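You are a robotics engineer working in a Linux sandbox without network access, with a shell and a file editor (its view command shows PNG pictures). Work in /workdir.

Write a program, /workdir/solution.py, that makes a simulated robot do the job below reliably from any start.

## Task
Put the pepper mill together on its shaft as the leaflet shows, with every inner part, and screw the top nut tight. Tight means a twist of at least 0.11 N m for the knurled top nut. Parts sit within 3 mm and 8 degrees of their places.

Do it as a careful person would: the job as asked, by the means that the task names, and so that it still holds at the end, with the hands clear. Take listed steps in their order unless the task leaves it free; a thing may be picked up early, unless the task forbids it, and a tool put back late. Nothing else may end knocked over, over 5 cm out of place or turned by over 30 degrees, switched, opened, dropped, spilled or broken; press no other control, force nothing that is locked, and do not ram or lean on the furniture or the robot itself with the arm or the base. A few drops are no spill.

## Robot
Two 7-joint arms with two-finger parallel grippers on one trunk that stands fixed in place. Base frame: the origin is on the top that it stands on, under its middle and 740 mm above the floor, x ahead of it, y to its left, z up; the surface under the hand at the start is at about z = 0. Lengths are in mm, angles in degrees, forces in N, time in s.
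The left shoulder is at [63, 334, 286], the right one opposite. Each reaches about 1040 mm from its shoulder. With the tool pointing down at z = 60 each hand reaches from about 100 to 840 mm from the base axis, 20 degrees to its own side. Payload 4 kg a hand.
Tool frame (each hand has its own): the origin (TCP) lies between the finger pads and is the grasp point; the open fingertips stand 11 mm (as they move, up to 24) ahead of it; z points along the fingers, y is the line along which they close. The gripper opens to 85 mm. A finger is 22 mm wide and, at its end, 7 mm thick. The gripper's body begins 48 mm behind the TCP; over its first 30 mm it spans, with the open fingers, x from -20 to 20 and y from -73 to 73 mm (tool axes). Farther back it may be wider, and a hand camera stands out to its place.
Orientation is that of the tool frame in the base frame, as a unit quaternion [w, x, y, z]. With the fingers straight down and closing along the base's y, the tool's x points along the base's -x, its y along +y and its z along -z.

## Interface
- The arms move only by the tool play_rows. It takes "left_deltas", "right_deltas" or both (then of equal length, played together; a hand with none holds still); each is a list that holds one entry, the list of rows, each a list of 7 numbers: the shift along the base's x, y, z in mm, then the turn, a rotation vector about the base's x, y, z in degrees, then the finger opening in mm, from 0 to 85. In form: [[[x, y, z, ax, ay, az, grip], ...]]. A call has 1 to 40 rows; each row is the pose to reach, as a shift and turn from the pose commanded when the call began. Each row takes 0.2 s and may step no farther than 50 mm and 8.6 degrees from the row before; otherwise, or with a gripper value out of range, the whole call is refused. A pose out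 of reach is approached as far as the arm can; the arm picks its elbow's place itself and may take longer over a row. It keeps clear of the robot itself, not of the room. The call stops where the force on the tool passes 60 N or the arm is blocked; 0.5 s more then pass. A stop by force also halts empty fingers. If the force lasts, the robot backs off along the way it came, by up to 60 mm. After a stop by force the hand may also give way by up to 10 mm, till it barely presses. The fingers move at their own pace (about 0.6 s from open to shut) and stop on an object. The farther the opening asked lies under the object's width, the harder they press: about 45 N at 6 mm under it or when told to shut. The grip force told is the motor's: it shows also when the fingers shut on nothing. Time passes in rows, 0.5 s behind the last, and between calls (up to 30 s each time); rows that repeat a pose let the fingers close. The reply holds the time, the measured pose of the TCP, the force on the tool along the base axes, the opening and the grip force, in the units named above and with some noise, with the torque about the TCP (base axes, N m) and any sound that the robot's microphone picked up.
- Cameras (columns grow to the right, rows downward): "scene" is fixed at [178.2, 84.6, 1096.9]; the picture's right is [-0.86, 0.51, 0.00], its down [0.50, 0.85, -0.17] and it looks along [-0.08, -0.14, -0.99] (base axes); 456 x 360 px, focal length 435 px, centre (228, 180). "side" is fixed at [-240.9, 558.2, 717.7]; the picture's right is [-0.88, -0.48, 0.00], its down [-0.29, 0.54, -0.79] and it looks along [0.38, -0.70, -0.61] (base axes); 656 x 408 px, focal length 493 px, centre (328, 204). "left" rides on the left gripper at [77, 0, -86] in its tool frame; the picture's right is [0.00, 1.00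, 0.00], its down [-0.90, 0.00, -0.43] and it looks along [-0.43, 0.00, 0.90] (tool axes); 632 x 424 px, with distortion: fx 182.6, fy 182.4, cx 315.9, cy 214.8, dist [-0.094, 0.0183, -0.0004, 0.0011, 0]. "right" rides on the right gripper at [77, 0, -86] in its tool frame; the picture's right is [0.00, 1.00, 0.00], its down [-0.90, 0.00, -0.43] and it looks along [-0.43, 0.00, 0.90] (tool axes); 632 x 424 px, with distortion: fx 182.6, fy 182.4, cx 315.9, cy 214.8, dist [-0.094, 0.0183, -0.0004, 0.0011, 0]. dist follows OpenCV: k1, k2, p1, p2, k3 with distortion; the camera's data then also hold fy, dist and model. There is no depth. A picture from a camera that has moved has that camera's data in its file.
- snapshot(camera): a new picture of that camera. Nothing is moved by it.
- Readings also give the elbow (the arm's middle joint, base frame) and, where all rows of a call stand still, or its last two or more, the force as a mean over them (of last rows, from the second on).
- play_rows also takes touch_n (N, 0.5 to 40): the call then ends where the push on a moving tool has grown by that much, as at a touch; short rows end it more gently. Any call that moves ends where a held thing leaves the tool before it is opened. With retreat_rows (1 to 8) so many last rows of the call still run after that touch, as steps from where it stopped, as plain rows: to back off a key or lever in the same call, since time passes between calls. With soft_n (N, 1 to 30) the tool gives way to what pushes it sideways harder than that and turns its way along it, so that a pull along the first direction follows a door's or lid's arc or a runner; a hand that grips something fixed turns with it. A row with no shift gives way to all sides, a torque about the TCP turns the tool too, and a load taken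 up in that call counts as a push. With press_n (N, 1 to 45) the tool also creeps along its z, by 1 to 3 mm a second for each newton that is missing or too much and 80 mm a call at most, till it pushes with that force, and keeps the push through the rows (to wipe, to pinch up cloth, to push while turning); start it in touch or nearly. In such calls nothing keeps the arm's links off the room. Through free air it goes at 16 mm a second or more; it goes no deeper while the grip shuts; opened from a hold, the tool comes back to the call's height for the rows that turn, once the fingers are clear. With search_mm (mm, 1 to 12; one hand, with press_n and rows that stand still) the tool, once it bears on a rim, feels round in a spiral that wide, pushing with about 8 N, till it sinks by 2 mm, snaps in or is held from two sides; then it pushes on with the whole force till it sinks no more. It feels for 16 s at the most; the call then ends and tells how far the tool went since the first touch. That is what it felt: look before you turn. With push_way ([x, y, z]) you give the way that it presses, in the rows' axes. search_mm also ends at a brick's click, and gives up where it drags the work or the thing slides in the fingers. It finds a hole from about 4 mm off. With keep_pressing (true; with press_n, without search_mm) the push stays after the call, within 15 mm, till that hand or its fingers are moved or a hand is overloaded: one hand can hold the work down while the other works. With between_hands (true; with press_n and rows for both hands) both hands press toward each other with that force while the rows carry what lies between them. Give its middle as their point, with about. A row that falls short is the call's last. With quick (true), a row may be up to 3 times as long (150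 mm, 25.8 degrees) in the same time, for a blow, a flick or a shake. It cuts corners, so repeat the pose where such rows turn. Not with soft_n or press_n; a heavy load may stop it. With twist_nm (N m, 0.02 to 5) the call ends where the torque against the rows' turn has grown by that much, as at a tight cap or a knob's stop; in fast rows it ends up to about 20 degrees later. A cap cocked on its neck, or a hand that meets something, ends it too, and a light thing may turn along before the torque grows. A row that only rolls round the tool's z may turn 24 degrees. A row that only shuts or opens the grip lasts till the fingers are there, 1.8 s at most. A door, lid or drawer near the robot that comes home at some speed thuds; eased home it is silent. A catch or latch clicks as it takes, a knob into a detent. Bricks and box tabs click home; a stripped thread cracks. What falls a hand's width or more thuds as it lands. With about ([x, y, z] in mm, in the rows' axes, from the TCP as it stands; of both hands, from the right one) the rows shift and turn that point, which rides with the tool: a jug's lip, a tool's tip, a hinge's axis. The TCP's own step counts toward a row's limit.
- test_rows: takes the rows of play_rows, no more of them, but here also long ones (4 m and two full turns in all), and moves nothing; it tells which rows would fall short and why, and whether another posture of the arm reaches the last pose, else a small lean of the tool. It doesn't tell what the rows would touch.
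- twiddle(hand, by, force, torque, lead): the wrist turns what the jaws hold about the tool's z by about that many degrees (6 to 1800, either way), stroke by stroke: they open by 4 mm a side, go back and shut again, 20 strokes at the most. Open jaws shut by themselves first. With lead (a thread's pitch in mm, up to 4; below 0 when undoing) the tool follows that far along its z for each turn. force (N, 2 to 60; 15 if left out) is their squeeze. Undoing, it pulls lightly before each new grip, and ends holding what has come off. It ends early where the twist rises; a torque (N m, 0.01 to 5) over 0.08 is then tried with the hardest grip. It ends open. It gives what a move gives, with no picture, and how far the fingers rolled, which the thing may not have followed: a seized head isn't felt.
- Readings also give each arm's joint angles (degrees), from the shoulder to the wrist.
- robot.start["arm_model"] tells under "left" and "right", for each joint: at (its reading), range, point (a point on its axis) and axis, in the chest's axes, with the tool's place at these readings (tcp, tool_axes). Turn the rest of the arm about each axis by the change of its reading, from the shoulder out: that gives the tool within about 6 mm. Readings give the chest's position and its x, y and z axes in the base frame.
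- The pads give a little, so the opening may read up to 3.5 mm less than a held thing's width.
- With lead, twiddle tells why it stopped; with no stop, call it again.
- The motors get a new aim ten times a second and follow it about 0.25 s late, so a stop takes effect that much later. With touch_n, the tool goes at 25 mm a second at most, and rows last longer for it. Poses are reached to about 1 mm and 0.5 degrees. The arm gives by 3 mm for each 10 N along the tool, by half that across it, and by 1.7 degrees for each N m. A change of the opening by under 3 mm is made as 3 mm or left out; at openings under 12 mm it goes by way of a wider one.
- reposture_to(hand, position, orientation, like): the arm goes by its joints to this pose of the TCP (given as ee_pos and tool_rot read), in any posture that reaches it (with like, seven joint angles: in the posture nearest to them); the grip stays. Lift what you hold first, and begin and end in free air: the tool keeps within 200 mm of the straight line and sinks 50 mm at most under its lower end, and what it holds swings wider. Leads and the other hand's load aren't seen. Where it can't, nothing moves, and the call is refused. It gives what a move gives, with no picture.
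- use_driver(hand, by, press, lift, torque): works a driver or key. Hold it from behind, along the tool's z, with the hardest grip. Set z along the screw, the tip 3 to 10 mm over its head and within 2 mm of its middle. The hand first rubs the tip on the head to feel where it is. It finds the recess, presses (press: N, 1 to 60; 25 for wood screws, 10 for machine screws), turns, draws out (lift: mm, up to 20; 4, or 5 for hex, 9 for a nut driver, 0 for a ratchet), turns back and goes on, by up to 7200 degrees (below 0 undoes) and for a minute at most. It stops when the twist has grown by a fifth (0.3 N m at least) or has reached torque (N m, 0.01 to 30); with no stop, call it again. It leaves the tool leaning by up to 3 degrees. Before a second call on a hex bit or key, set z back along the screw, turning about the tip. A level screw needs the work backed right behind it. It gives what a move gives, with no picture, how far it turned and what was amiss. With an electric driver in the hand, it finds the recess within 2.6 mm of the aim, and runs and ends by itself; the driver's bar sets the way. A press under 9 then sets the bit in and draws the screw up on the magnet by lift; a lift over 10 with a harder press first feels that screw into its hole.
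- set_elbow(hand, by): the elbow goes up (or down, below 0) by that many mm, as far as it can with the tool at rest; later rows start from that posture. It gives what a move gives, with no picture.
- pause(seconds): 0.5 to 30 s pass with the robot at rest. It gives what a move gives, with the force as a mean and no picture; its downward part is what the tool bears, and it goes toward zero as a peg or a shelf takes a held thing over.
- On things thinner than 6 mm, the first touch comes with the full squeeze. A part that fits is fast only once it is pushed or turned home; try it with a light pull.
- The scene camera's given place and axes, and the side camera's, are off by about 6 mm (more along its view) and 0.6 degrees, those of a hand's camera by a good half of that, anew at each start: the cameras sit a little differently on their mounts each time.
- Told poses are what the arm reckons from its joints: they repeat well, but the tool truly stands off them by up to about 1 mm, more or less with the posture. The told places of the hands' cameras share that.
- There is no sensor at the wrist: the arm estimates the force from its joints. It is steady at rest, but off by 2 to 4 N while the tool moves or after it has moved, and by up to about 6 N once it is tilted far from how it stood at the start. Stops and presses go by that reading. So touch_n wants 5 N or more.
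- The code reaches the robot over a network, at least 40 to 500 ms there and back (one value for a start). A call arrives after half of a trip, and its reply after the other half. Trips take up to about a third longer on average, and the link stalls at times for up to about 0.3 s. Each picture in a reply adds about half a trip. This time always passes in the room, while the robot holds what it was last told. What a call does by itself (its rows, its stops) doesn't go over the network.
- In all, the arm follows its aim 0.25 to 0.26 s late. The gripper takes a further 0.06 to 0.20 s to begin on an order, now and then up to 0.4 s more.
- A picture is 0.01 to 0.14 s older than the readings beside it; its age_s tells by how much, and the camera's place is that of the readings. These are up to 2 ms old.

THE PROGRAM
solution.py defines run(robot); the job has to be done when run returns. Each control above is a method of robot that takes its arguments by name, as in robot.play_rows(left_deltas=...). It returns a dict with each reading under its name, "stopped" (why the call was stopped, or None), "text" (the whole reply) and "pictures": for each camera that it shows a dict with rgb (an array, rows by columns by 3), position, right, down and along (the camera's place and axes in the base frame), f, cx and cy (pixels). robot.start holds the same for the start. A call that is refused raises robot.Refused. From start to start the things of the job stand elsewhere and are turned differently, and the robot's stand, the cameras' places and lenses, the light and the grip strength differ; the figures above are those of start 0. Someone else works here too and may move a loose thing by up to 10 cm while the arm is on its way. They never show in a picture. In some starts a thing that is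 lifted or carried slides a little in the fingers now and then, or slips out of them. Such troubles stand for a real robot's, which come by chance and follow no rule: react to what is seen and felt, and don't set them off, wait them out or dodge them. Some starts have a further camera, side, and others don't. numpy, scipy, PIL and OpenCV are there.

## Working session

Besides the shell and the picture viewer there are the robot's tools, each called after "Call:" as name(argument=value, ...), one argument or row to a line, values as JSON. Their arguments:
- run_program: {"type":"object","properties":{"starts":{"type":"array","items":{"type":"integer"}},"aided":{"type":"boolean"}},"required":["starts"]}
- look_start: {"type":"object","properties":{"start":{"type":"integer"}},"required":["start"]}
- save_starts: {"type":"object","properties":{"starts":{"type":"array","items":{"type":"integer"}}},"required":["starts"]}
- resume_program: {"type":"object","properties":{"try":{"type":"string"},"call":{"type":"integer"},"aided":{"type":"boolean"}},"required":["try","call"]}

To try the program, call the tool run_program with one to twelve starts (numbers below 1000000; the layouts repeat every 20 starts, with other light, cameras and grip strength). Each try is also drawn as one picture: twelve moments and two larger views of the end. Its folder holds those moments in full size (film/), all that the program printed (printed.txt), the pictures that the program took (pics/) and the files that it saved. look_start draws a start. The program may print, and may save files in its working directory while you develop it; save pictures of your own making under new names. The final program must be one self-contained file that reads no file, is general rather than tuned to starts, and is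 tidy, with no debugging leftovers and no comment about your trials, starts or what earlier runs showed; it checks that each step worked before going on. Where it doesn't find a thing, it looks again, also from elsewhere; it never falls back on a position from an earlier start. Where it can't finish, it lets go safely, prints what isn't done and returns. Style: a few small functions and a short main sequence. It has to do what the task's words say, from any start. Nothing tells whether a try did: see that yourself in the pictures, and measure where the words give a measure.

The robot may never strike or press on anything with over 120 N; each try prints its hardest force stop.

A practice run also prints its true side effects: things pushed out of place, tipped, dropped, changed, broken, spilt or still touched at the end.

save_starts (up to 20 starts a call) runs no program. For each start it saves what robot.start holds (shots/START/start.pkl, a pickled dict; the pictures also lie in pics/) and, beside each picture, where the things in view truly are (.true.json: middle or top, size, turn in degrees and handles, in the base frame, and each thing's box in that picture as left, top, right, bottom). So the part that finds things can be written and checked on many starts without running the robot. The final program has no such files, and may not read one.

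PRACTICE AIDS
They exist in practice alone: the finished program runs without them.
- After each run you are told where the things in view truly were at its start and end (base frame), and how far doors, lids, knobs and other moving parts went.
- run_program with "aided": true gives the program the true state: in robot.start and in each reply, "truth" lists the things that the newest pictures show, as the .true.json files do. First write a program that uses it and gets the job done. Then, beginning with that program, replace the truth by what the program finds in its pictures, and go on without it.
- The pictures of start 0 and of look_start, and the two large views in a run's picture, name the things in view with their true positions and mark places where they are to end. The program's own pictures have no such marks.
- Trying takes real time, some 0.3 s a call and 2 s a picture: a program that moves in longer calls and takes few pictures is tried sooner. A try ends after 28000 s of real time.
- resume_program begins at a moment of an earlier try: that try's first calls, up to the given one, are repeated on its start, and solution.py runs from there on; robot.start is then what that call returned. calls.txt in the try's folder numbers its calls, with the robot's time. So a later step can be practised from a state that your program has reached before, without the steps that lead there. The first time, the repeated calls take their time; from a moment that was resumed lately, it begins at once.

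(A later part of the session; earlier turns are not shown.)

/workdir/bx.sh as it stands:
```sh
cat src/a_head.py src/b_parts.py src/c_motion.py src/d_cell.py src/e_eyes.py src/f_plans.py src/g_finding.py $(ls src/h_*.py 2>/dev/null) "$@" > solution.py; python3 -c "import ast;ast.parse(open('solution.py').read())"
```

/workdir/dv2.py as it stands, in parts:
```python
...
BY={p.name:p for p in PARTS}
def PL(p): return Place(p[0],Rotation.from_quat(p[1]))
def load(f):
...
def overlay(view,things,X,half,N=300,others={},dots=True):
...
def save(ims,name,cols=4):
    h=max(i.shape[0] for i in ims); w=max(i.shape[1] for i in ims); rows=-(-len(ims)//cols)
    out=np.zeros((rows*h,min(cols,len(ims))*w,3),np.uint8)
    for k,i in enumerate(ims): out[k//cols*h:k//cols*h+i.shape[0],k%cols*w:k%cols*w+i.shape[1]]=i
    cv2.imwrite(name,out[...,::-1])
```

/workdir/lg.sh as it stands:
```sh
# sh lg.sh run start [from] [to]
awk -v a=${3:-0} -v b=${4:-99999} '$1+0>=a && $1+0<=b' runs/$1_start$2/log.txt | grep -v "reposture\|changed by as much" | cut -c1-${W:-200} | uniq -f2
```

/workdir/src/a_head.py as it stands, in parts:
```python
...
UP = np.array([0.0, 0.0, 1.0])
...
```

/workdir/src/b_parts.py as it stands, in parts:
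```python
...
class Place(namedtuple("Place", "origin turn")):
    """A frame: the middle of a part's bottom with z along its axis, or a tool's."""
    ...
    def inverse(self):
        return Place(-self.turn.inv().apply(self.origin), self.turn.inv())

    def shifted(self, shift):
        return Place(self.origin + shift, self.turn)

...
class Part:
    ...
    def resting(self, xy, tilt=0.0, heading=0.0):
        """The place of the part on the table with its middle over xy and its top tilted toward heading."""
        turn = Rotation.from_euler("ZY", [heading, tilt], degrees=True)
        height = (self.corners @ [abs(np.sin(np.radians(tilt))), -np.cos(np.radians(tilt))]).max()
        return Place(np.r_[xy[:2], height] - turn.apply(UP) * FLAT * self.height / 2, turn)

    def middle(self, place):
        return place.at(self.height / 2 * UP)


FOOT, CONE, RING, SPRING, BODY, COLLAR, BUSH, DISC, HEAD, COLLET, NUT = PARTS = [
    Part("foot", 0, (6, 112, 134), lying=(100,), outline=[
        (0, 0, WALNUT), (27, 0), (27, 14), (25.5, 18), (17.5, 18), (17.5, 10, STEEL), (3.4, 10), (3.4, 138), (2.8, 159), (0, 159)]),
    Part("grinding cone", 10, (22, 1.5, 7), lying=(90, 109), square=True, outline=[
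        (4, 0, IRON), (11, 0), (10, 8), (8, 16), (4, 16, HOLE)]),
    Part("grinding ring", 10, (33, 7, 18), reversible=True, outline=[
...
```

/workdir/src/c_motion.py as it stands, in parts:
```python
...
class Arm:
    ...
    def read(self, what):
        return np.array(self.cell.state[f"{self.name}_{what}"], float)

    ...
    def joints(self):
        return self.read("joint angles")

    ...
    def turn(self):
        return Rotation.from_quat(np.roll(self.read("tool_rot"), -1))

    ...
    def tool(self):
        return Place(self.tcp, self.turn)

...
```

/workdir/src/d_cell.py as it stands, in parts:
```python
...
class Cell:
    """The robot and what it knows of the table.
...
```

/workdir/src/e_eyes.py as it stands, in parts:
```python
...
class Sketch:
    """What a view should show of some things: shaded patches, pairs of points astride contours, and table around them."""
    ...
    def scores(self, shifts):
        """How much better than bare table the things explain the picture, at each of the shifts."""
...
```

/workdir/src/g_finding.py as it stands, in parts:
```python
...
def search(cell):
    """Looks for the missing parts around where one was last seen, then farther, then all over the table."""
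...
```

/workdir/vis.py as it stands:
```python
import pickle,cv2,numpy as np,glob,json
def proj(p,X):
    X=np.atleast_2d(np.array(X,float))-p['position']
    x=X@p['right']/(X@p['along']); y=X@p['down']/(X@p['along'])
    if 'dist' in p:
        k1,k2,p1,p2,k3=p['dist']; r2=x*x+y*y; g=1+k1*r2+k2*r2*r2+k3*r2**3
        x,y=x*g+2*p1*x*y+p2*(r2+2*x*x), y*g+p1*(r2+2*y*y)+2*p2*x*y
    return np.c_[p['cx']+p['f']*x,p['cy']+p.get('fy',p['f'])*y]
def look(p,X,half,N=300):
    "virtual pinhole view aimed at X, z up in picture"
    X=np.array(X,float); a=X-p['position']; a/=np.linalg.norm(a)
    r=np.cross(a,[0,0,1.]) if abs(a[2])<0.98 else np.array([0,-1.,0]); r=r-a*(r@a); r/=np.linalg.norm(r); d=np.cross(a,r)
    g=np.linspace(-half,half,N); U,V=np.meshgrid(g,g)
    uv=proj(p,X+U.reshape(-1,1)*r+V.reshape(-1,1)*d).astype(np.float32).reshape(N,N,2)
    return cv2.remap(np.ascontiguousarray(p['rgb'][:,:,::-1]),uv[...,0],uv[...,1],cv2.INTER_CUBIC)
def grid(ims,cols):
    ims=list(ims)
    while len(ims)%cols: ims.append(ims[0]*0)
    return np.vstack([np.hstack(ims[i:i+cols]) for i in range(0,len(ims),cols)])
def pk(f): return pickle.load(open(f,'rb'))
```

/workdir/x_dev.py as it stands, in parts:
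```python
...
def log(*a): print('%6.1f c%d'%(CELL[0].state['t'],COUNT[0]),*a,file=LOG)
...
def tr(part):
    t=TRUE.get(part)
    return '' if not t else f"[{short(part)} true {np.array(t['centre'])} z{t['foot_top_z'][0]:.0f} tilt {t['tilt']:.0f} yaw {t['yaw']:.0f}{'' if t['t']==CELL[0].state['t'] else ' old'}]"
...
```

Call:
run_program(
  starts=[44,61,63,66,68,72,76,78],
  aided=true,
)

```text
start 44: the program ran to its end; ended at 1401 s after 548 calls; force stops 0; side effects: none; picture: runs/037_start44/film.png
truly, at the start (base frame, mm): pepper mill foot middle [254.0, -192.0, 80.0], turned 162.0 degrees; grinding cone middle [113.0, 49.0, 8.0], turned -36.0 degrees; grinding ring middle [333.0, -320.0, 9.0], turned 136.0 degrees; mill spring middle [274.0, 369.0, 9.0], turned -81.0 degrees; mill body middle [236.0, -86.0, 46.0], turned -117.0 degrees; maple collar middle [293.0, 38.0, 5.0], turned -116.0 degrees; guide bush middle [131.0, -129.0, 9.0], turned 47.0 degrees; drive disc middle [141.0, 306.0, 5.0], turned 44.0 degrees; mill head middle [94.0, 175.0, 20.0], turned -92.0 degrees; brass collet middle [181.0, -14.0, 4.0], turned 110.0 degrees; knurled top nut middle [320.0, -172.0, 9.0], turned 19.0 degrees; leaflet middle [467.0, -61.0, 133.0], turned -90.0 degrees; blackwood handle middle [300.0, -690.0, 40.0], turned 90.0 degrees; padauk handle middle [210.0, -690.0, 40.0], turned 90.0 degrees; purpleheart handle middle [300.0, -780.0, 40.0], turned 90.0 degrees
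truly, at the end (base frame, mm): pepper mill foot middle [261.0, -195.0, 80.0], turned 24.0 degrees; grinding cone middle [261.0, -195.0, 18.0], turned -155.0 degrees; grinding ring middle [261.0, -194.0, 19.0], turned -178.0 degrees; mill spring middle [261.0, -195.0, 35.0], turned 136.0 degrees; mill body middle [260.0, -194.0, 64.0], turned -137.0 degrees; maple collar middle [260.0, -194.0, 99.0], turned -92.0 degrees; guide bush middle [260.0, -194.0, 109.0], turned 26.0 degrees; mill head middle [260.0, -194.0, 124.0], turned 174.0 degrees; brass collet middle [260.0, -194.0, 148.0], turned 39.0 degrees; knurled top nut middle [261.0, -195.0, 161.0], turned -14.0 degrees; walnut spindle middle [260.0, 605.0, 57.0], turned 90.0 degrees; walnut spindle middle [260.0, 555.0, 57.0], turned 90.0 degrees; padauk handle middle [210.0, -690.0, 40.0], turned 90.0 degrees; boxwood handle middle [210.0, -780.0, 40.0], turned 90.0 degrees; drilled spindle block middle [260.0, 630.0, 10.0], turned -90.0 degrees; blackwood handle middle [300.0, -690.0, 40.0], turned 90.0 degrees
Trouble: the grinding ring is gone from its place
Trouble: the collet slipped out of the fingers
The mill is together and its top nut is tight.

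start 61: the program ran to its end; ended at 1447 s after 615 calls; force stops 0; side effects: none; picture: runs/037_start61/film.png
truly, at the start (base frame, mm): pepper mill foot middle [136.0, -156.0, 80.0], turned -70.0 degrees; grinding cone middle [40.0, 152.0, 8.0], turned -141.0 degrees; grinding ring middle [155.0, 21.0, 9.0], turned 18.0 degrees; mill spring middle [238.0, 249.0, 9.0], turned 76.0 degrees; mill body middle [118.0, -48.0, 46.0], turned -168.0 degrees; maple collar middle [241.0, -102.0, 5.0], turned -126.0 degrees; guide bush middle [137.0, -253.0, 9.0], turned 28.0 degrees; drive disc middle [317.0, 221.0, 5.0], turned 111.0 degrees; mill head middle [225.0, 60.0, 20.0], turned -101.0 degrees; brass collet middle [126.0, 102.0, 4.0], turned 82.0 degrees; knurled top nut middle [254.0, -229.0, 9.0], turned 105.0 degrees; leaflet middle [485.0, 58.0, 133.0], turned -88.0 degrees; blackwood handle middle [300.0, -690.0, 40.0], turned 90.0 degrees; padauk handle middle [210.0, -690.0, 40.0], turned 90.0 degrees; purpleheart handle middle [300.0, -780.0, 40.0], turned 90.0 degrees
truly, at the end (base frame, mm): pepper mill foot middle [231.0, -4.0, 80.0], turned -85.0 degrees; grinding cone middle [231.0, -4.0, 18.0], turned -177.0 degrees; grinding ring middle [231.0, -4.0, 19.0], turned -66.0 degrees; mill body middle [231.0, -4.0, 64.0], turned -142.0 degrees; maple collar middle [231.0, -4.0, 99.0], turned -146.0 degrees; guide bush middle [232.0, -3.0, 109.0], turned -51.0 degrees; mill head middle [231.0, -4.0, 124.0], turned 159.0 degrees; brass collet middle [231.0, -4.0, 148.0], turned -21.0 degrees; knurled top nut middle [231.0, -4.0, 161.0], turned 22.0 degrees; padauk handle middle [210.0, -690.0, 40.0], turned 90.0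 degrees; boxwood handle middle [210.0, -780.0, 40.0], turned 90.0 degrees; blackwood handle middle [300.0, -690.0, 40.0], turned 90.0 degrees
Trouble: the top nut is not on the shaft
The mill is together and its top nut is tight.

start 63: the program ran to its end; ended at 1122 s after 493 calls; force stops 0; side effects: none; picture: runs/037_start63/film.png
truly, at the start (base frame, mm): pepper mill foot middle [308.0, -213.0, 80.0], turned -57.0 degrees; grinding cone middle [247.0, 93.0, 8.0], turned 99.0 degrees; grinding ring middle [48.0, 187.0, 9.0], turned -152.0 degrees; mill spring middle [94.0, 246.0, 9.0], turned 153.0 degrees; mill body middle [198.0, -133.0, 46.0], turned 170.0 degrees; maple collar middle [153.0, 358.0, 5.0], turned 148.0 degrees; guide bush middle [281.0, -290.0, 9.0], turned -8.0 degrees; drive disc middle [309.0, -85.0, 5.0], turned 24.0 degrees; mill head middle [94.0, -16.0, 20.0], turned -26.0 degrees; brass collet middle [134.0, -282.0, 4.0], turned -128.0 degrees; knurled top nut middle [81.0, -163.0, 9.0], turned 60.0 degrees; leaflet middle [486.0, -48.0, 133.0], turned -97.0 degrees; blackwood handle middle [300.0, -690.0, 40.0], turned 90.0 degrees; purpleheart handle middle [300.0, -780.0, 40.0], turned 90.0 degrees; padauk handle middle [210.0, -690.0, 40.0], turned 90.0 degrees; boxwood handle middle [210.0, -780.0, 40.0], turned 90.0 degrees
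truly, at the end (base frame, mm): pepper mill foot middle [312.0, -220.0, 80.0], turned -71.0 degrees; grinding cone middle [313.0, -220.0, 18.0], turned 18.0 degrees; grinding ring middle [312.0, -220.0, 19.0], turned 137.0 degrees; mill spring middle [312.0, -219.0, 35.0], turned 147.0 degrees; mill body middle [313.0, -220.0, 64.0], turned 124.0 degrees; maple collar middle [313.0, -220.0, 99.0], turned 120.0 degrees; guide bush middle [313.0, -220.0, 109.0], turned -23.0 degrees; drive disc middle [312.0, -220.0, 122.0], turned 19.0 degrees; mill head middle [313.0, -220.0, 124.0], turned -63.0 degrees; brass collet middle [313.0, -220.0, 148.0], turned 161.0 degrees; knurled top nut middle [312.0, -220.0, 161.0], turned 36.0 degrees; walnut spindle middle [260.0, 555.0, 57.0], turned 90.0 degrees; padauk handle middle [210.0, -690.0, 40.0], turned 90.0 degrees; boxwood handle middle [210.0, -780.0, 40.0], turned 90.0 degrees; drilled spindle block middle [260.0, 630.0, 10.0], turned -90.0 degrees; blackwood handle middle [300.0, -690.0, 40.0], turned 90.0 degrees
The mill is together and its top nut is tight.

start 66: the program ran to its end; ended at 1000 s after 447 calls; force stops 0; side effects: none; picture: runs/037_start66/film.png
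truly, at the start (base frame, mm): pepper mill foot middle [278.0, 43.0, 80.0], turned 63.0 degrees; grinding cone middle [204.0, -48.0, 8.0], turned 4.0 degrees; grinding ring middle [281.0, -53.0, 9.0], turned 162.0 degrees; mill body middle [91.0, -61.0, 46.0], turned 16.0 degrees; maple collar middle [174.0, -142.0, 5.0], turned 102.0 degrees; guide bush middle [287.0, -249.0, 9.0], turned -130.0 degrees; drive disc middle [39.0, 130.0, 5.0], turned -14.0 degrees; mill head middle [189.0, 353.0, 20.0], turned -144.0 degrees; brass collet middle [89.0, -196.0, 4.0], turned -57.0 degrees; knurled top nut middle [283.0, -153.0, 9.0], turned -42.0 degrees; leaflet middle [468.0, 34.0, 133.0], turned -96.0 degrees
truly, at the end (base frame, mm): pepper mill foot middle [278.0, 43.0, 80.0], turned 58.0 degrees; grinding cone middle [277.0, 43.0, 18.0], turned -33.0 degrees; grinding ring middle [277.0, 43.0, 19.0], turned 133.0 degrees; mill body middle [278.0, 43.0, 64.0], turned 12.0 degrees; maple collar middle [278.0, 44.0, 99.0], turned 143.0 degrees; guide bush middle [278.0, 43.0, 109.0], turned -84.0 degrees; drive disc middle [278.0, 43.0, 122.0], turned -33.0 degrees; mill head middle [278.0, 43.0, 124.0], turned 106.0 degrees; brass collet middle [278.0, 43.0, 148.0], turned -48.0 degrees; knurled top nut middle [278.0, 43.0, 161.0], turned -88.0 degrees; walnut spindle middle [260.0, 655.0, 57.0], turned 90.0 degrees; walnut spindle middle [260.0, 605.0, 57.0], turned 90.0 degrees; walnut spindle middle [260.0, 705.0, 57.0], turned 90.0 degrees; walnut spindle middle [260.0, 555.0, 57.0], turned 90.0 degrees; padauk handle middle [210.0, -690.0, 40.0], turned 90.0 degrees; acorn finial middle [70.0, 590.0, 12.0], turned 90.0 degrees
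The mill is together and its top nut is tight.

start 68: the program ran to its end; ended at 1155 s after 504 calls; force stops 1, the hardest at 60 N; side effects: none; picture: runs/037_start68/film.png
truly, at the start (base frame, mm): pepper mill foot middle [192.0, -182.0, 80.0], turned 111.0 degrees; grinding cone middle [98.0, 409.0, 8.0], turned 141.0 degrees; grinding ring middle [203.0, -51.0, 9.0], turned 84.0 degrees; mill spring middle [154.0, 53.0, 9.0], turned 92.0 degrees; mill body middle [307.0, -48.0, 46.0], turned -162.0 degrees; maple collar middle [264.0, 71.0, 5.0], turned 10.0 degrees; guide bush middle [222.0, -253.0, 9.0], turned 153.0 degrees; drive disc middle [233.0, 153.0, 5.0], turned -131.0 degrees; mill head middle [104.0, 115.0, 20.0], turned 82.0 degrees; brass collet middle [101.0, -186.0, 4.0], turned 95.0 degrees; knurled top nut middle [101.0, -254.0, 9.0], turned 49.0 degrees; leaflet middle [500.0, -36.0, 133.0], turned -91.0 degrees; blackwood handle middle [300.0, -690.0, 40.0], turned 90.0 degrees; padauk handle middle [210.0, -690.0, 40.0], turned 90.0 degrees; purpleheart handle middle [300.0, -780.0, 40.0], turned 90.0 degrees
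truly, at the end (base frame, mm): pepper mill foot middle [194.0, -184.0, 80.0], turned 99.0 degrees; grinding cone middle [194.0, -184.0, 18.0], turned 99.0 degrees; grinding ring middle [194.0, -184.0, 19.0], turned 77.0 degrees; mill spring middle [194.0, -184.0, 35.0], turned -161.0 degrees; mill body middle [194.0, -184.0, 64.0], turned 149.0 degrees; maple collar middle [194.0, -184.0, 99.0], turned -93.0 degrees; guide bush middle [194.0, -184.0, 109.0], turned 118.0 degrees; drive disc middle [194.0, -184.0, 122.0], turned -81.0 degrees; mill head middle [194.0, -184.0, 124.0], turned 34.0 degrees; brass collet middle [194.0, -184.0, 148.0], turned 83.0 degrees; knurled top nut middle [194.0, -184.0, 161.0], turned 94.0 degrees; walnut spindle middle [260.0, 555.0, 57.0], turned 90.0 degrees; padauk handle middle [210.0, -690.0, 40.0], turned 90.0 degrees; acorn finial middle [140.0, 645.0, 12.0], turned 90.0 degrees; acorn finial middle [70.0, 645.0, 12.0], turned 90.0 degrees; acorn finial middle [140.0, 590.0, 12.0], turned 90.0 degrees
The mill is together and its top nut is tight.

start 72: the program ran to its end; ended at 1417 s after 528 calls; force stops 0; side effects: none; picture: runs/037_start72/film.png
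truly, at the start (base frame, mm): pepper mill foot middle [132.0, 139.0, 80.0], turned -31.0 degrees; grinding cone middle [124.0, 215.0, 8.0], turned -98.0 degrees; grinding ring middle [229.0, 150.0, 9.0], turned 170.0 degrees; mill spring middle [324.0, 33.0, 9.0], turned 138.0 degrees; mill body middle [185.0, -278.0, 46.0], turned -82.0 degrees; maple collar middle [274.0, 258.0, 5.0], turned -88.0 degrees; guide bush middle [157.0, -190.0, 9.0], turned 175.0 degrees; drive disc middle [218.0, 47.0, 5.0], turned 17.0 degrees; mill head middle [220.0, -87.0, 20.0], turned 178.0 degrees; brass collet middle [210.0, -8.0, 4.0], turned 39.0 degrees; knurled top nut middle [119.0, 46.0, 9.0], turned 58.0 degrees; leaflet middle [484.0, -28.0, 133.0], turned -93.0 degrees
truly, at the end (base frame, mm): pepper mill foot middle [129.0, 144.0, 80.0], turned -39.0 degrees; grinding cone middle [129.0, 144.0, 18.0], turned -39.0 degrees; grinding ring middle [129.0, 144.0, 19.0], turned 141.0 degrees; mill spring middle [128.0, 145.0, 35.0], turned -151.0 degrees; mill body middle [129.0, 144.0, 64.0], turned 162.0 degrees; maple collar middle [129.0, 145.0, 99.0], turned -55.0 degrees; guide bush middle [129.0, 145.0, 109.0], turned 178.0 degrees; drive disc middle [129.0, 144.0, 122.0], turned -37.0 degrees; mill head middle [129.0, 145.0, 124.0], turned -82.0 degrees; brass collet middle [129.0, 144.0, 148.0], turned 107.0 degrees; knurled top nut middle [129.0, 144.0, 161.0], turned 24.0 degrees; walnut spindle middle [260.0, 655.0, 57.0], turned 90.0 degrees; walnut spindle middle [260.0, 605.0, 57.0], turned 90.0 degrees; walnut spindle middle [260.0, 705.0, 57.0], turned 90.0 degrees; walnut spindle middle [260.0, 555.0, 57.0], turned 90.0 degrees; padauk handle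 middle [210.0, -690.0, 40.0], turned 90.0 degrees
Trouble: the grinding ring slipped out of the fingers
The mill is together and its top nut is tight.

start 76: the program ran to its end; ended at 1376 s after 529 calls; force stops 0; side effects: none; picture: runs/037_start76/film.png
truly, at the start (base frame, mm): pepper mill foot middle [163.0, 3.0, 80.0], turned -48.0 degrees; grinding cone middle [-76.0, 37.0, 8.0], turned -169.0 degrees; grinding ring middle [-6.0, 247.0, 9.0], turned 30.0 degrees; mill body middle [236.0, 259.0, 46.0], turned 34.0 degrees; maple collar middle [109.0, -166.0, 5.0], turned -134.0 degrees; guide bush middle [172.0, 158.0, 9.0], turned -108.0 degrees; drive disc middle [-58.0, 97.0, 5.0], turned -92.0 degrees; mill head middle [24.0, 90.0, 20.0], turned -171.0 degrees; brass collet middle [214.0, 352.0, 4.0], turned -155.0 degrees; knurled top nut middle [163.0, 328.0, 9.0], turned 13.0 degrees
truly, at the end (base frame, mm): pepper mill foot middle [163.0, 6.0, 80.0], turned -52.0 degrees; grinding cone middle [163.0, 6.0, 18.0], turned -50.0 degrees; grinding ring middle [163.0, 6.0, 19.0], turned -104.0 degrees; mill body middle [163.0, 6.0, 64.0], turned 2.0 degrees; maple collar middle [163.0, 6.0, 99.0], turned -120.0 degrees; guide bush middle [163.0, 7.0, 109.0], turned -109.0 degrees; mill head middle [163.0, 6.0, 124.0], turned -159.0 degrees; brass collet middle [163.0, 6.0, 148.0], turned -160.0 degrees; knurled top nut middle [163.0, 6.0, 161.0], turned -13.0 degrees; walnut spindle middle [-10.0, -555.0, 57.0], turned -90.0 degrees; walnut spindle middle [-10.0, -505.0, 57.0], turned -90.0 degrees; basket dish middle [60.0, -715.0, 9.0], turned 90.0 degrees; walnut spindle middle [-10.0, -455.0, 57.0],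 turned -90.0 degrees; acorn finial middle [110.0, -495.0, 12.0], turned -90.0 degrees; acorn finial middle [180.0, -495.0, 12.0], turned -90.0 degrees; walnut spindle middle [-10.0, -405.0, 57.0], turned -90.0 degrees
Trouble: the grinding ring is not between the fingers
Trouble: left hand out of reach, approached as far as the arm can: row 1 (row 1: the arm would meet the other arm; short by 10.0 mm and 5.0 degrees)
Trouble: left hand out of reach, approached as far as the arm can: row 2 (row 2: the arm would meet the robot's body; short by 8.0 mm and 0.0 degrees)
The mill is together and its top nut is tight.

start 78: the program ran to its end; ended at 1142 s after 473 calls; force stops 0; side effects: none; picture: runs/037_start78/film.png
truly, at the start (base frame, mm): pepper mill foot middle [265.0, 93.0, 80.0], turned 82.0 degrees; grinding cone middle [183.0, 147.0, 8.0], turned 149.0 degrees; grinding ring middle [195.0, 20.0, 9.0], turned -147.0 degrees; mill spring middle [237.0, 159.0, 9.0], turned -163.0 degrees; mill body middle [127.0, -62.0, 46.0], turned 135.0 degrees; maple collar middle [96.0, 192.0, 5.0], turned 153.0 degrees; guide bush middle [176.0, -279.0, 9.0], turned 117.0 degrees; drive disc middle [415.0, 246.0, 5.0], turned -41.0 degrees; mill head middle [227.0, 373.0, 20.0], turned -98.0 degrees; brass collet middle [298.0, -61.0, 4.0], turned -167.0 degrees; knurled top nut middle [108.0, -234.0, 9.0], turned 0.0 degrees; leaflet middle [476.0, -109.0, 133.0], turned -78.0 degrees
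truly, at the end (base frame, mm): pepper mill foot middle [269.0, 95.0, 80.0], turned 72.0 degrees; grinding cone middle [269.0, 96.0, 18.0], turned 162.0 degrees; grinding ring middle [269.0, 95.0, 19.0], turned -176.0 degrees; mill spring middle [269.0, 96.0, 35.0], turned -164.0 degrees; mill body middle [269.0, 95.0, 64.0], turned 98.0 degrees; maple collar middle [269.0, 95.0, 99.0], turned 144.0 degrees; guide bush middle [269.0, 95.0, 109.0], turned 142.0 degrees; drive disc middle [269.0, 95.0, 122.0], turned -109.0 degrees; mill head middle [269.0, 95.0, 124.0], turned -130.0 degrees; brass collet middle [269.0, 95.0, 148.0], turned -141.0 degrees; knurled top nut middle [269.0, 95.0, 161.0], turned -13.0 degrees; walnut spindle middle [260.0, 555.0, 57.0], turned 90.0 degrees; padauk handle middle [210.0, -690.0, 40.0], turned 90.0 degrees; boxwood handle middle [210.0, -780.0, 40.0], turned 90.0 degrees; drilled spindle block middle [260.0, 630.0, 10.0], turned -90.0 degrees; blackwood handle middle [300.0, -690.0, 40.0], turned 90.0 degrees
Trouble: the grinding cone is gone from its place
The mill is together and its top nut is tight.
```

```bash
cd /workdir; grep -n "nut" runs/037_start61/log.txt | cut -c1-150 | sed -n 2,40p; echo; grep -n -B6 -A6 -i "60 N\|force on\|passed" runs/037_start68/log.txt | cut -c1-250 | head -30
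```

```text
148: 904.0 c434 take nut left score 16 lean 0 at [ 254.1 -228.9    0. ] tilt 0 -> fit
151: 930.7 c442   follow nut moved [0.6 0.3] err [0.7 0.4] q 2.07
152: 933.5 c444   follow nut moved [ 0.2 -0.3] err [0.9 0.1] q 1.64
156: 948.8 c452   in hand: slid 8.5 true-believed [ 4.5  0.9 -8.7] [nut true [ 117. -145.  203.] z194 tilt 0 yaw -120]
157: 958.2 c458   sink nut [ -0.5  -0.6 150.6] [0.5 0.6 0. ] True
172:1046.1 c494 TROUBLE in tighten : the top nut is not on the shaft
173:1046.1 c494 search ['top nut'] [ 137.9 -162.2  152. ]
178:1081.2 c511 examine nut [  96.1 -191.    10.5] tilt 90 -> (array([  90.9, -185.3,    9. ]), 0, 0) q 1.56 [nut true [  91. -185.    9.] z0 tilt 0 y
179:1081.2 c511 found [('nut', 0, '[nut true [  91. -185.    9.] z0 tilt 0 yaw 60]')]
186:1119.9 c526 take nut left score 15 lean 0 at [  90.9 -185.3    0. ] tilt 0 -> fit
187:1124.7 c529   follow nut moved [0.8 0.8] err [0.7 0.5] q 1.77
188:1127.4 c531   follow nut moved [-0.9 -0.4] err [-0.2  0. ] q 2.01
193:1144.2 c542   in hand: slid 3.0 true-believed [-0.1  0.5 -3.6] [nut true [203.  14. 203.] z194 tilt 0 yaw 60]
194:1153.3 c548   sink nut [  0.2   0.1 154.6] [1.3 1.  1.6] True
212:1414.3 c603   felt nut 152.0 seat 152
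230:1446.1 c615 [nut true [231.  -4. 161.] z152 tilt 0 yaw 22]

130- 755.9 c377   carry from level 0
131- 758.8 c378   carry by route
132- 761.7 c381   follow foot moved [ 0.3 -1.2] err [1.4 1. ] q 2.84
133- 761.7 c381   in hand: slid -0.6 true-believed [ 0.2 -0.3  0.2] [collet true [ 179. -158.  198.] z194 tilt 1 yaw 81]
134- 771.2 c387   sink collet [ -0.7  -0.9 144.6] [-0.3  1.7  0.9] True
135- 779.8 c392   follow foot moved [ 0.4 -0.1] err [1.8 0.9] q 2.67
136: 790.3 c398   > play_rows ['stops so far: 1, the hardest at 60 N', 'stopped in row 1 (left hand): the force on the tool passed its limit at 60 N (the readings are from after the stop)']
137- 790.3 c398   felt collet 144.4 seat 144
138- 790.3 c398 checked collet [collet true [ 194. -186.  148.] z144 tilt 0 yaw 81 old] [foot true [ 193. -186.   80.] z0 tilt 0 yaw 102 old]
139- 790.3 c398 take nut left score 75 lean 45 at [ 101.7 -253.5    0. ] tilt 0 -> put 0 flaw 4.1
140: 800.0 c402   > reposture_to ['stops so far: 1, the hardest at 60 N']
141: 800.9 c403   > reposture_to ['stops so far: 1, the hardest at 60 N']
142: 804.3 c404   > reposture_to ['stops so far: 1, the hardest at 60 N']
143- 805.5 c406   follow nut moved [-0.2 -1. ] err [ 0.4 -0.5] q 2.58
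144- 808.3 c408   follow nut moved [-0.4  0.4] err [ 0.1 -0.2] q 2.31
145- 817.8 c414   grasp 21 reads 20.7 28.2 True
146- 817.8 c414   carry from level 0
147- 820.9 c415   carry by route
148: 825.5 c417   > reposture_to ['stops so far: 1, the hardest at 60 N']
149: 828.5 c418   > reposture_to ['stops so far: 1, the hardest at 60 N']
150: 831.5 c419   > reposture_to ['stops so far: 1, the hardest at 60 N']
151: 832.7 c420   > reposture_to ['stops so far: 1, the hardest at 60 N']
152- 844.0 c424 put down nut [245.2   0.1   0. ]
153- 844.0 c424 take nut left score 14 lean 0 at [245.2   0.1   0. ] tilt 0 -> fit
154- 848.3 c427   follow nut moved [1.6 1.8] err [0.8 0.9] q 2.26
155- 850.9 c429   follow nut moved [ 0.1 -0.5] err [0.9 0.4] q 2.14
156- 856.4 c432   grasp 21 reads 20.7 25.5 True
157- 856.4 c433   carry from level 2
158- 862.3 c437   follow foot moved [-0.6  0. ] err [ 1.2 -0.1] q 2.68
159- 862.3 c437   in hand: slid 0.3 true-believed [-1.8 -0.1  0.1] [nut true [ 163. -185.  203.] z194 tilt 0 yaw 125]
```

```bash
cd /workdir && grep -B7 -A3 "TROUBLE" runs/037_start76/log.txt | grep -v reposture | cut -c1-220
```

```text
 225.9 c79   follow foot moved [-0.2  0.3] err [-1.4 -0.3] q 2.71
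 225.9 c79   seen cone 18.0 seat 10
 225.9 c79 checked cone [cone true [163.   3.  18.] z10 tilt 0 yaw -50] [foot true [163.   3.  80.] z0 tilt 0 yaw -48]
 225.9 c79 take ring left score 22 lean 30 at [ -7.2 247.2   0. ] tilt 0 -> put 0 flaw 0.3
 236.6 c82   follow ring moved [0.3 0. ] err [-0.9  0.2] q 2.37
 239.4 c84   follow ring moved [0. 0.] err [ 14.1 -53.8] unseen
 247.6 c89   grasp 33 reads 25.5 0.1 False
 247.6 c89 TROUBLE in take : the grinding ring is not between the fingers
 247.6 c89 search ['grinding ring'] [ -6.9 247.2   0. ]
--
1027.4 c446   grasp 21 reads 20.7 31.0 True
1040.9 c452   follow foot moved [0.  1.1] err [-0.9  0.4] q 2.85
1043.5 c454   follow foot moved [0. 0.] err [-0.9  0.4] unseen
1047.2 c456   holder right lean -0.72 score 13 [10.3  3.2 22.7] [-0.7 -0.2  1.8]
1049.0 c457   grasp 54.0 reads 53.6 30.4 True
1056.8 c458   > play_rows ['left hand out of reach, approached as far as the arm can: row 27 (row 27: the arm would meet the other arm; short by 7.0 mm and 3.0 degrees)']
1057.7 c459   > play_rows ['left hand out of reach, approached as far as the arm can: row 1 (row 1: the arm would meet the other arm; short by 10.0 mm and 5.0 degrees)']
1057.7 c459 TROUBLE in view_mill : left hand out of reach, approached as far as the arm can: row 1 (row 1: the arm would meet the other arm; short by 10.0 mm and 5.0 degrees)
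1083.4 c466   follow foot moved [-0.6  1. ] err [-1.5  0.4] q 2.80
1086.0 c468   follow foot moved [0. 0.] err [-1.5  0.4] unseen
1090.8 c471   holder right lean -0.72 score 13 [11.7  0.3 22.8] [-0.7 -0.1  3.5]
1092.7 c472   grasp 54.0 reads 53.6 30.5 True
1099.6 c473   > play_rows ['left hand out of reach, approached as far as the arm can: row 25 (row 25: the arm would meet the other arm; short by 26.0 mm and 3.0 degrees)']
1104.9 c475   follow foot moved [-1.3 -0.8] err [-2.8 -1.4] q 2.34
1106.8 c476   > play_rows ["left hand out of reach, approached as far as the arm can: row 2 (row 2: the arm would meet the robot's body; short by 8.0 mm and 0.0 degrees)"]
1122.6 c479 TROUBLE in tighten : left hand out of reach, approached as far as the arm can: row 2 (row 2: the arm would meet the robot's body; short by 8.0 mm and 0.0 degrees)
1130.2 c484   follow foot moved [0.8 1.8] err [-2.   0.4] q 2.62
1133.2 c486   follow foot moved [0. 0.] err [-2.   0.4] unseen
1140.8 c491   holder right lean -0.72 score 11 [10.1 -3.4 23. ] [-0.5 -1.2  4.2]
```

```bash
cd /workdir && W=220 sh lg.sh 037 61 930 1050; grep -n "" runs/037_start68/calls.txt | sed -n 393,400p | cut -c1-300; head -3 runs/037_start68/calls.txt | cut -c1-200
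```

```text
 930.7 c442   follow nut moved [0.6 0.3] err [0.7 0.4] q 2.07
 933.5 c444   follow nut moved [ 0.2 -0.3] err [0.9 0.1] q 1.64
 939.5 c447   grasp 21 reads 20.8 40.7 True
 939.5 c448   carry from level 0
 948.8 c452   follow foot moved [0.2 0.7] err [-0.2 -1. ] q 2.70
 948.8 c452   in hand: slid 8.5 true-believed [ 4.5  0.9 -8.7] [nut true [ 117. -145.  203.] z194 tilt 0 yaw -120]
 958.2 c458   sink nut [ -0.5  -0.6 150.6] [0.5 0.6 0. ] True
 965.4 c460   sound ['heard: thud']
 972.0 c462   grasp 21 reads 12.8 0.0 False
1008.3 c476   follow foot moved [ 2.2 -0.3] err [ 1.  -0.3] q 1.86
1011.5 c478   follow foot moved [-1.4 -0.9] err [-0.4 -1.2] q 1.99
1015.5 c480   holder left lean 0.9 score 14 [ 4.6  7.9 22.6] [ 0.8  1.3 -2.3]
1017.6 c481   grasp 54.0 reads 53.6 37.4 True
1028.0 c485   follow foot moved [1.3 1.1] err [ 0.9 -0.2] q 1.66
1037.4 c491   grasp 21 reads 13.6 0.1 False
1046.1 c494 TROUBLE in tighten : the top nut is not on the shaft
1046.1 c494 search ['top nut'] [ 137.9 -162.2  152. ]
393:393 781.8 s play_rows
394:394 783.9 s play_rows
395:395 786.8 s play_rows
396:396 788.1 s play_rows
397:397 789.5 s play_rows
398:398 790.3 s play_rows
399:399 794.2 s play_rows
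400:400 795.9 s play_rows
1 2.1 s play_rows
2 3.5 s play_rows
3 12.2 s play_rows
```

```bash
cd /workdir && cat > t.py <<'E'
from dv2 import *
R='runs/037_start61/'
ims=[];ims2=[]
for f in sorted(glob.glob(R+'v*.pkl')):
    t=int(os.path.basename(f)[1:5])
    if not(935<t<950 or 1130<t<1150): continue
    v=load(f)
    if not v.d['held']: continue
    pl=PL(v.d['held'][1]); tool=PL(v.d['held'][2]); tr=NUT.resting(np.array(v.true[NUT]['centre'],float)); tr=Place(np.r_[tr.origin[:2],v.true[NUT]['foot_top_z'][0]],tr.turn)
    print(f,pl.origin,tr.origin)
    ims.append(overlay(v,{},NUT.middle(pl),30,dots=False)); ims2.append(overlay(v,{NUT:pl},NUT.middle(pl),30))
    sk=Sketch(v,{NUT:pl},{},False)
    for ax in (tool.turn.apply([1,0,0]),UP): print((sk.scores(np.outer(np.arange(-9,10,1.5),ax))/sk.size).round(2))
save(ims+ims2,'a.png')
E
python3 t.py
```

```text
runs/037_start61/v0939_take.pkl [ 254.95 -228.4     0.07] [ 254. -229.    0.]
[ 0.52  0.67  0.94  1.12  1.22  1.18  1.15  0.74  0.4   0.13 -0.11 -0.35 -0.62]
[-0.11  0.05  0.2   0.38  0.58  0.86  1.15  1.15  1.11  1.09  0.92  0.65  0.4 ]
runs/037_start61/v0948_view_mill.pkl [ 114.51 -141.22  193.75] [ 117. -145.  194.]
[-0.41 -0.4  -0.39 -0.32 -0.27 -0.18 -0.06  0.17  0.34  0.5   0.39  0.33  0.13]
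[ 0.68  0.64  0.51  0.43  0.24  0.13 -0.06 -0.15 -0.21 -0.25 -0.27 -0.26 -0.23]
runs/037_start61/v1137_take.pkl [  90.31 -185.64   -0.23] [  90. -186.    0.]
[-1.13 -0.83 -0.52  0.04  0.5   0.85  1.11  1.01  0.81  0.52  0.18 -0.24 -0.69]
[ 0.13  0.38  0.61  0.8   0.95  1.08  1.11  0.91  0.6   0.26 -0.19 -0.62 -0.92]
runs/037_start61/v1144_view_mill.pkl [203.32  14.46 193.37] [203.  14. 194.]
[-1.32 -0.95 -0.65 -0.25  0.21  0.6   0.83  0.89  0.86  0.7   0.48  0.21 -0.14]
[ 0.62  0.75  0.84  0.89  0.97  0.93  0.83  0.66  0.38 -0.05 -0.39 -0.77 -1.02]
```

View /workdir/a.png

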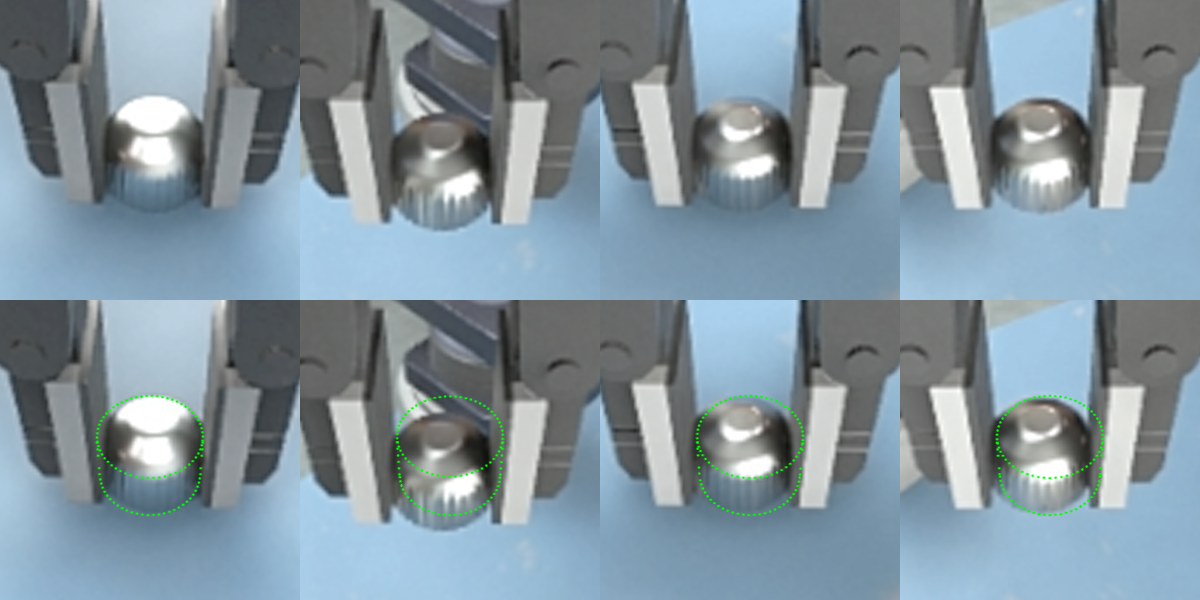

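```bash
cd /workdir && cat > t.py <<'E'
import re,glob,numpy as np,collections
np.set_printoptions(suppress=True,precision=1,linewidth=170)
D=collections.defaultdict(list)
for f in sorted(glob.glob('runs/03[3-9]_*/log.txt')):
    L=open(f).read().split('\n')
    for i,l in enumerate(L):
        m=re.search(r'in hand: slid (\S+) true-believed \[(.*?)\] \[(\w+) true.*tilt (\d+)',l)
        if m and 'old' not in l:
            e=np.array(m[2].split(),float); n=0
            for k in L[i+1:]:
                if 'sink' in k: n+=1
                elif 'square' not in k and '>' not in k: break
            D[m[3]].append([float(m[1]),*e,n,int(m[4])])
            if abs(e[:2]).max()>2.6 or abs(e[2])>3 or abs(float(m[1]))>3 or n>3: print(f[5:16],m[3],m[1],e,'sinks',n,'tilt',m[4])
for p,a in D.items(): a=np.array(a); print(p,len(a),'mean',a.mean(0),'sd',a.std(0))
E
python3 t.py
```

```text
033_start17 nut 8.4 [ 1.7 -0.2 -7.3] sinks 1 tilt 0
033_start8/ head 3.2 [ 1.4 -0.5 -2.4] sinks 1 tilt 0
033_start9/ nut 3.4 [ 1.7 -0.4 -3.3] sinks 1 tilt 1
034_start44 cone 0.3 [ 1.1  0.5 -1.2] sinks 4 tilt 0
034_start58 disc 0.7 [ 0.1 -0.1  0.1] sinks 4 tilt 0
035_start41 disc -0.4 [ 1.2 -0.3  1. ] sinks 4 tilt 0
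035_start42 nut 6.2 [-0.7  0.3 -5.9] sinks 1 tilt 0
035_start48 disc -1.9 [-0.5 -0.2  1. ] sinks 4 tilt 0
035_start56 disc -0.5 [-0.9 -0.   1. ] sinks 8 tilt 0
035_start56 nut -4.4 [0.6 0.1 4.1] sinks 14 tilt 0
035_start64 cone -0.5 [ 0.6 -0.3 -0. ] sinks 4 tilt 0
036_start44 cone 0.3 [ 0.7 -0.2  0.3] sinks 4 tilt 0
036_start44 ring 3.7 [ 0.2  0.7 -0.4] sinks 1 tilt 1
036_start49 nut 3.7 [-0.1 -0.5 -3.6] sinks 1 tilt 0
036_start55 cone 1.0 [ 0.8 -0.3 -0.8] sinks 4 tilt 0
037_start44 head -3.8 [ 0.6 -0.5 -0.3] sinks 1 tilt 1
037_start61 disc 1.0 [ 1.2  0.9 -1.2] sinks 11 tilt 0
037_start61 nut 8.5 [ 4.5  0.9 -8.7] sinks 1 tilt 0
037_start61 nut 3.0 [-0.1  0.5 -3.6] sinks 1 tilt 0
037_start68 collar -2.0 [-2.2 -0.2  1.6] sinks 5 tilt 1
037_start68 head 4.8 [ 0.8 -0.1 -4.5] sinks 1 tilt 1
cone 34 mean [-0.2  0.3  0.   0.   2.1  0.4] sd [1.  0.7 0.5 1.  0.8 0.5]
ring 34 mean [ 0.1 -0.2 -0.   0.   1.   5.6] sd [ 1.   0.8  0.4  0.9  0.  30.4]
spring 34 mean [ 0.2  0.4  0.  -0.2  1.   0.1] sd [1.1 1.  0.4 1.2 0.  0.3]
body 34 mean [ 0.1 -0.1  0.1 -0.1  1.   0.5] sd [0.9 0.9 0.4 1.1 0.  0.5]
collar 34 mean [-0.1 -0.2  0.1  0.2  1.2 10.8] sd [ 0.8  0.8  0.3  0.9  0.7 42.3]
bush 34 mean [ 0.2  0.2  0.  -0.2  1.1  0.3] sd [0.7 0.9 0.3 0.7 0.2 0.5]
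disc 34 mean [-0.2  0.2  0.   0.4  2.7  0.2] sd [1.  0.7 0.4 0.9 1.9 0.4]
head 33 mean [ 0.3  0.3  0.  -0.3  1.   0.5] sd [1.3 0.9 0.4 1.3 0.2 0.5]
collet 32 mean [ 0.2  0.6 -0.1 -0.1  1.   0.5] sd [0.7 0.7 0.4 0.7 0.2 0.5]
nut 34 mean [ 0.9  0.3  0.  -1.   1.4  0.2] sd [2.6 1.1 0.4 2.5 2.2 0.4]
```

```bash
cd /workdir && cat > t.py <<'E'
from dv2 import *
import collections
D=collections.defaultdict(list); S=np.arange(-8,8.01,0.25); PR=(0,0.03,0.06,0.1,9)
for d in sorted(glob.glob('runs/03[5-7]_*')):
    fs=sorted(glob.glob(d+'/v*.pkl'))
    for f,g in zip(fs,fs[1:]):
        if not(f.endswith('take.pkl') and g.endswith('view_mill.pkl')): continue
        a,b=load(f),load(g)
        if not b.d['held']: continue
        part=BY[a.d['held'][0]]; ta,tb=PL(a.d['held'][2]),PL(b.d['held'][2]); pa=PL(a.d['held'][1]); x=ta.turn.apply([1,0,0])
        if part not in b.true: continue
        sk=Sketch(a,{part:pa},{},False); q=sk.scores(np.outer(S,x))/(sk.size+20); row=[]
        for pr in PR:
            s=S[np.argmax(q-pr*abs(S)-99*(abs(S)>5.5))]; pb=tb@(ta.inverse()@pa.shifted(s*x))
            sk2=Sketch(b,{part:pb},{},False); z=S[np.argmax(sk2.scores(np.outer(S,UP))/(sk2.size+20)-pr*abs(S))]
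            e=tb.turn.inv().apply(np.array(b.true[part]['centre'])-part.middle(pb)-z*UP); row+=[e[0],e[2]]
        D[part.name].append(row)
print('prior',PR)
for p,a in D.items(): a=np.array(a); print('%-14s'%p,len(a),'rms',np.sqrt((a**2).mean(0)).round(1),'max',abs(a).max(0).round(1))
E
OMP_NUM_THREADS=1 python3 t.py
```

```text
prior (0, 0.03, 0.06, 0.1, 9)
grinding cone  22 rms [0.8 0.8 0.8 0.7 0.8 0.6 0.7 0.5 0.8 0.6] max [1.9 2.2 1.9 2.2 1.9 1.5 1.7 1.2 1.6 1.4]
grinding ring  22 rms [0.7 0.9 0.7 0.7 0.7 0.6 0.6 0.5 0.7 0.8] max [1.3 2.1 1.3 1.4 1.3 1.4 1.4 1.1 1.4 3.3]
spring         22 rms [0.9 1.1 0.9 1.  0.9 0.8 0.9 0.7 0.8 0.4] max [2.1 2.7 2.2 2.5 2.2 1.8 2.2 1.5 2.2 1. ]
body           22 rms [0.9 1.1 0.9 0.8 0.8 0.6 0.8 0.5 0.8 0.4] max [2.  2.9 2.  2.2 2.  1.7 1.8 1.4 2.  0.9]
collar         22 rms [0.8 1.  0.8 0.9 0.8 0.8 0.8 0.7 0.9 0.6] max [2.2 1.8 2.2 1.8 2.2 1.6 2.2 1.6 1.7 1.2]
guide bush     22 rms [0.9 0.8 0.9 0.6 0.8 0.5 0.8 0.4 0.8 0.4] max [2.  2.  2.  1.5 2.  1.3 1.7 1.  1.7 0.6]
drive disc     22 rms [0.7 0.9 0.8 0.7 0.7 0.6 0.8 0.5 1.  0.5] max [1.5 1.8 1.5 1.6 1.5 1.2 1.5 1.  2.6 0.9]
head           21 rms [0.9 1.3 0.8 0.8 0.9 1.1 0.9 1.1 0.9 1.1] max [2.4 4.4 2.4 1.8 2.4 4.1 2.4 4.1 2.4 4.1]
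collet         21 rms [1.  0.8 1.  0.7 1.1 0.7 1.1 0.8 1.1 0.6] max [2.  2.4 2.  2.4 2.  2.2 2.2 2.4 2.5 1.5]
top nut        23 rms [1.3 3.  1.1 1.2 1.  0.9 1.  0.8 1.  0.4] max [4.6 8.2 3.  3.3 2.8 2.8 2.8 2.6 2.8 1. ]
```

```bash
cd /workdir && cat mkres.py; python3 mkres.py 037_start68 395; cat >> xr.py <<'E'
_c2=Cell.call
N=[0]
def c2(self,control,**k):
    N[0]+=1
    if N[0]>13: raise SystemExit
    r=_c2(self,control,**k); a=self.arms[0]
    print(N[0],control,{n:(v if 'deltas' not in n else (len(v[0]),np.round(v[0][-1],1).tolist())) for n,v in k.items()},a.tcp,a.read('wrist_force'),a.read('ft_torque'),a.joints.round(),a.read('grip_width'),(r or '')[:60])
    return r
Cell.call=c2
E
sh bx.sh x_dev.py xr.py
```

```text
# python3 mkres.py RUN CALL -> xr.py (restores the cell at that checkpoint); then sh bx.sh x_dev.py xr.py
import pickle,sys,base64
CK=pickle.load(open(f'runs/{sys.argv[1]}/ck.pkl','rb')); k=max(c for c in CK if c<=int(sys.argv[2])); print('resume at call',k)
open('xr.py','w').write('D=pickle.loads(__import__("base64").b64decode(%r))\n'%base64.b64encode(pickle.dumps(CK[k]))+'''
_init=Cell.__init__
def init(c,robot):
    robot.start['arm_model']=D['model']; _init(c,robot); CELL[0]=c
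    P=lambda p:p and Place(p[0],Rotation.from_quat(p[1]))
    c.leaflet,c.edges,c.jaws,c.surveyed,c.trail=P(D['leaflet']),D['edges'],D['jaws'],D['surveyed'],P(D['trail'])
    c.places={PARTS[i]:P(p) for i,p in D['places'].items()}; c.stack=PARTS[:D['stack']]; c.seated=PARTS[D['seated']]; c.fallen={PARTS[i] for i in D['fallen']}
    c.random.bit_generator.state=D['random']
    for a,(op,l,m,pk,came) in zip(c.arms,D['arms']): a.opening,a.load,a.mount,a.parked,a.came=op,l and Load(PARTS[l[0]],P(l[1]),*l[2:]),m,pk,came and (Way(0,a,came[0],came[1],Rotation.from_quat(came[2])),came[3])
Cell.__init__=init
''')
resume at call 388
```

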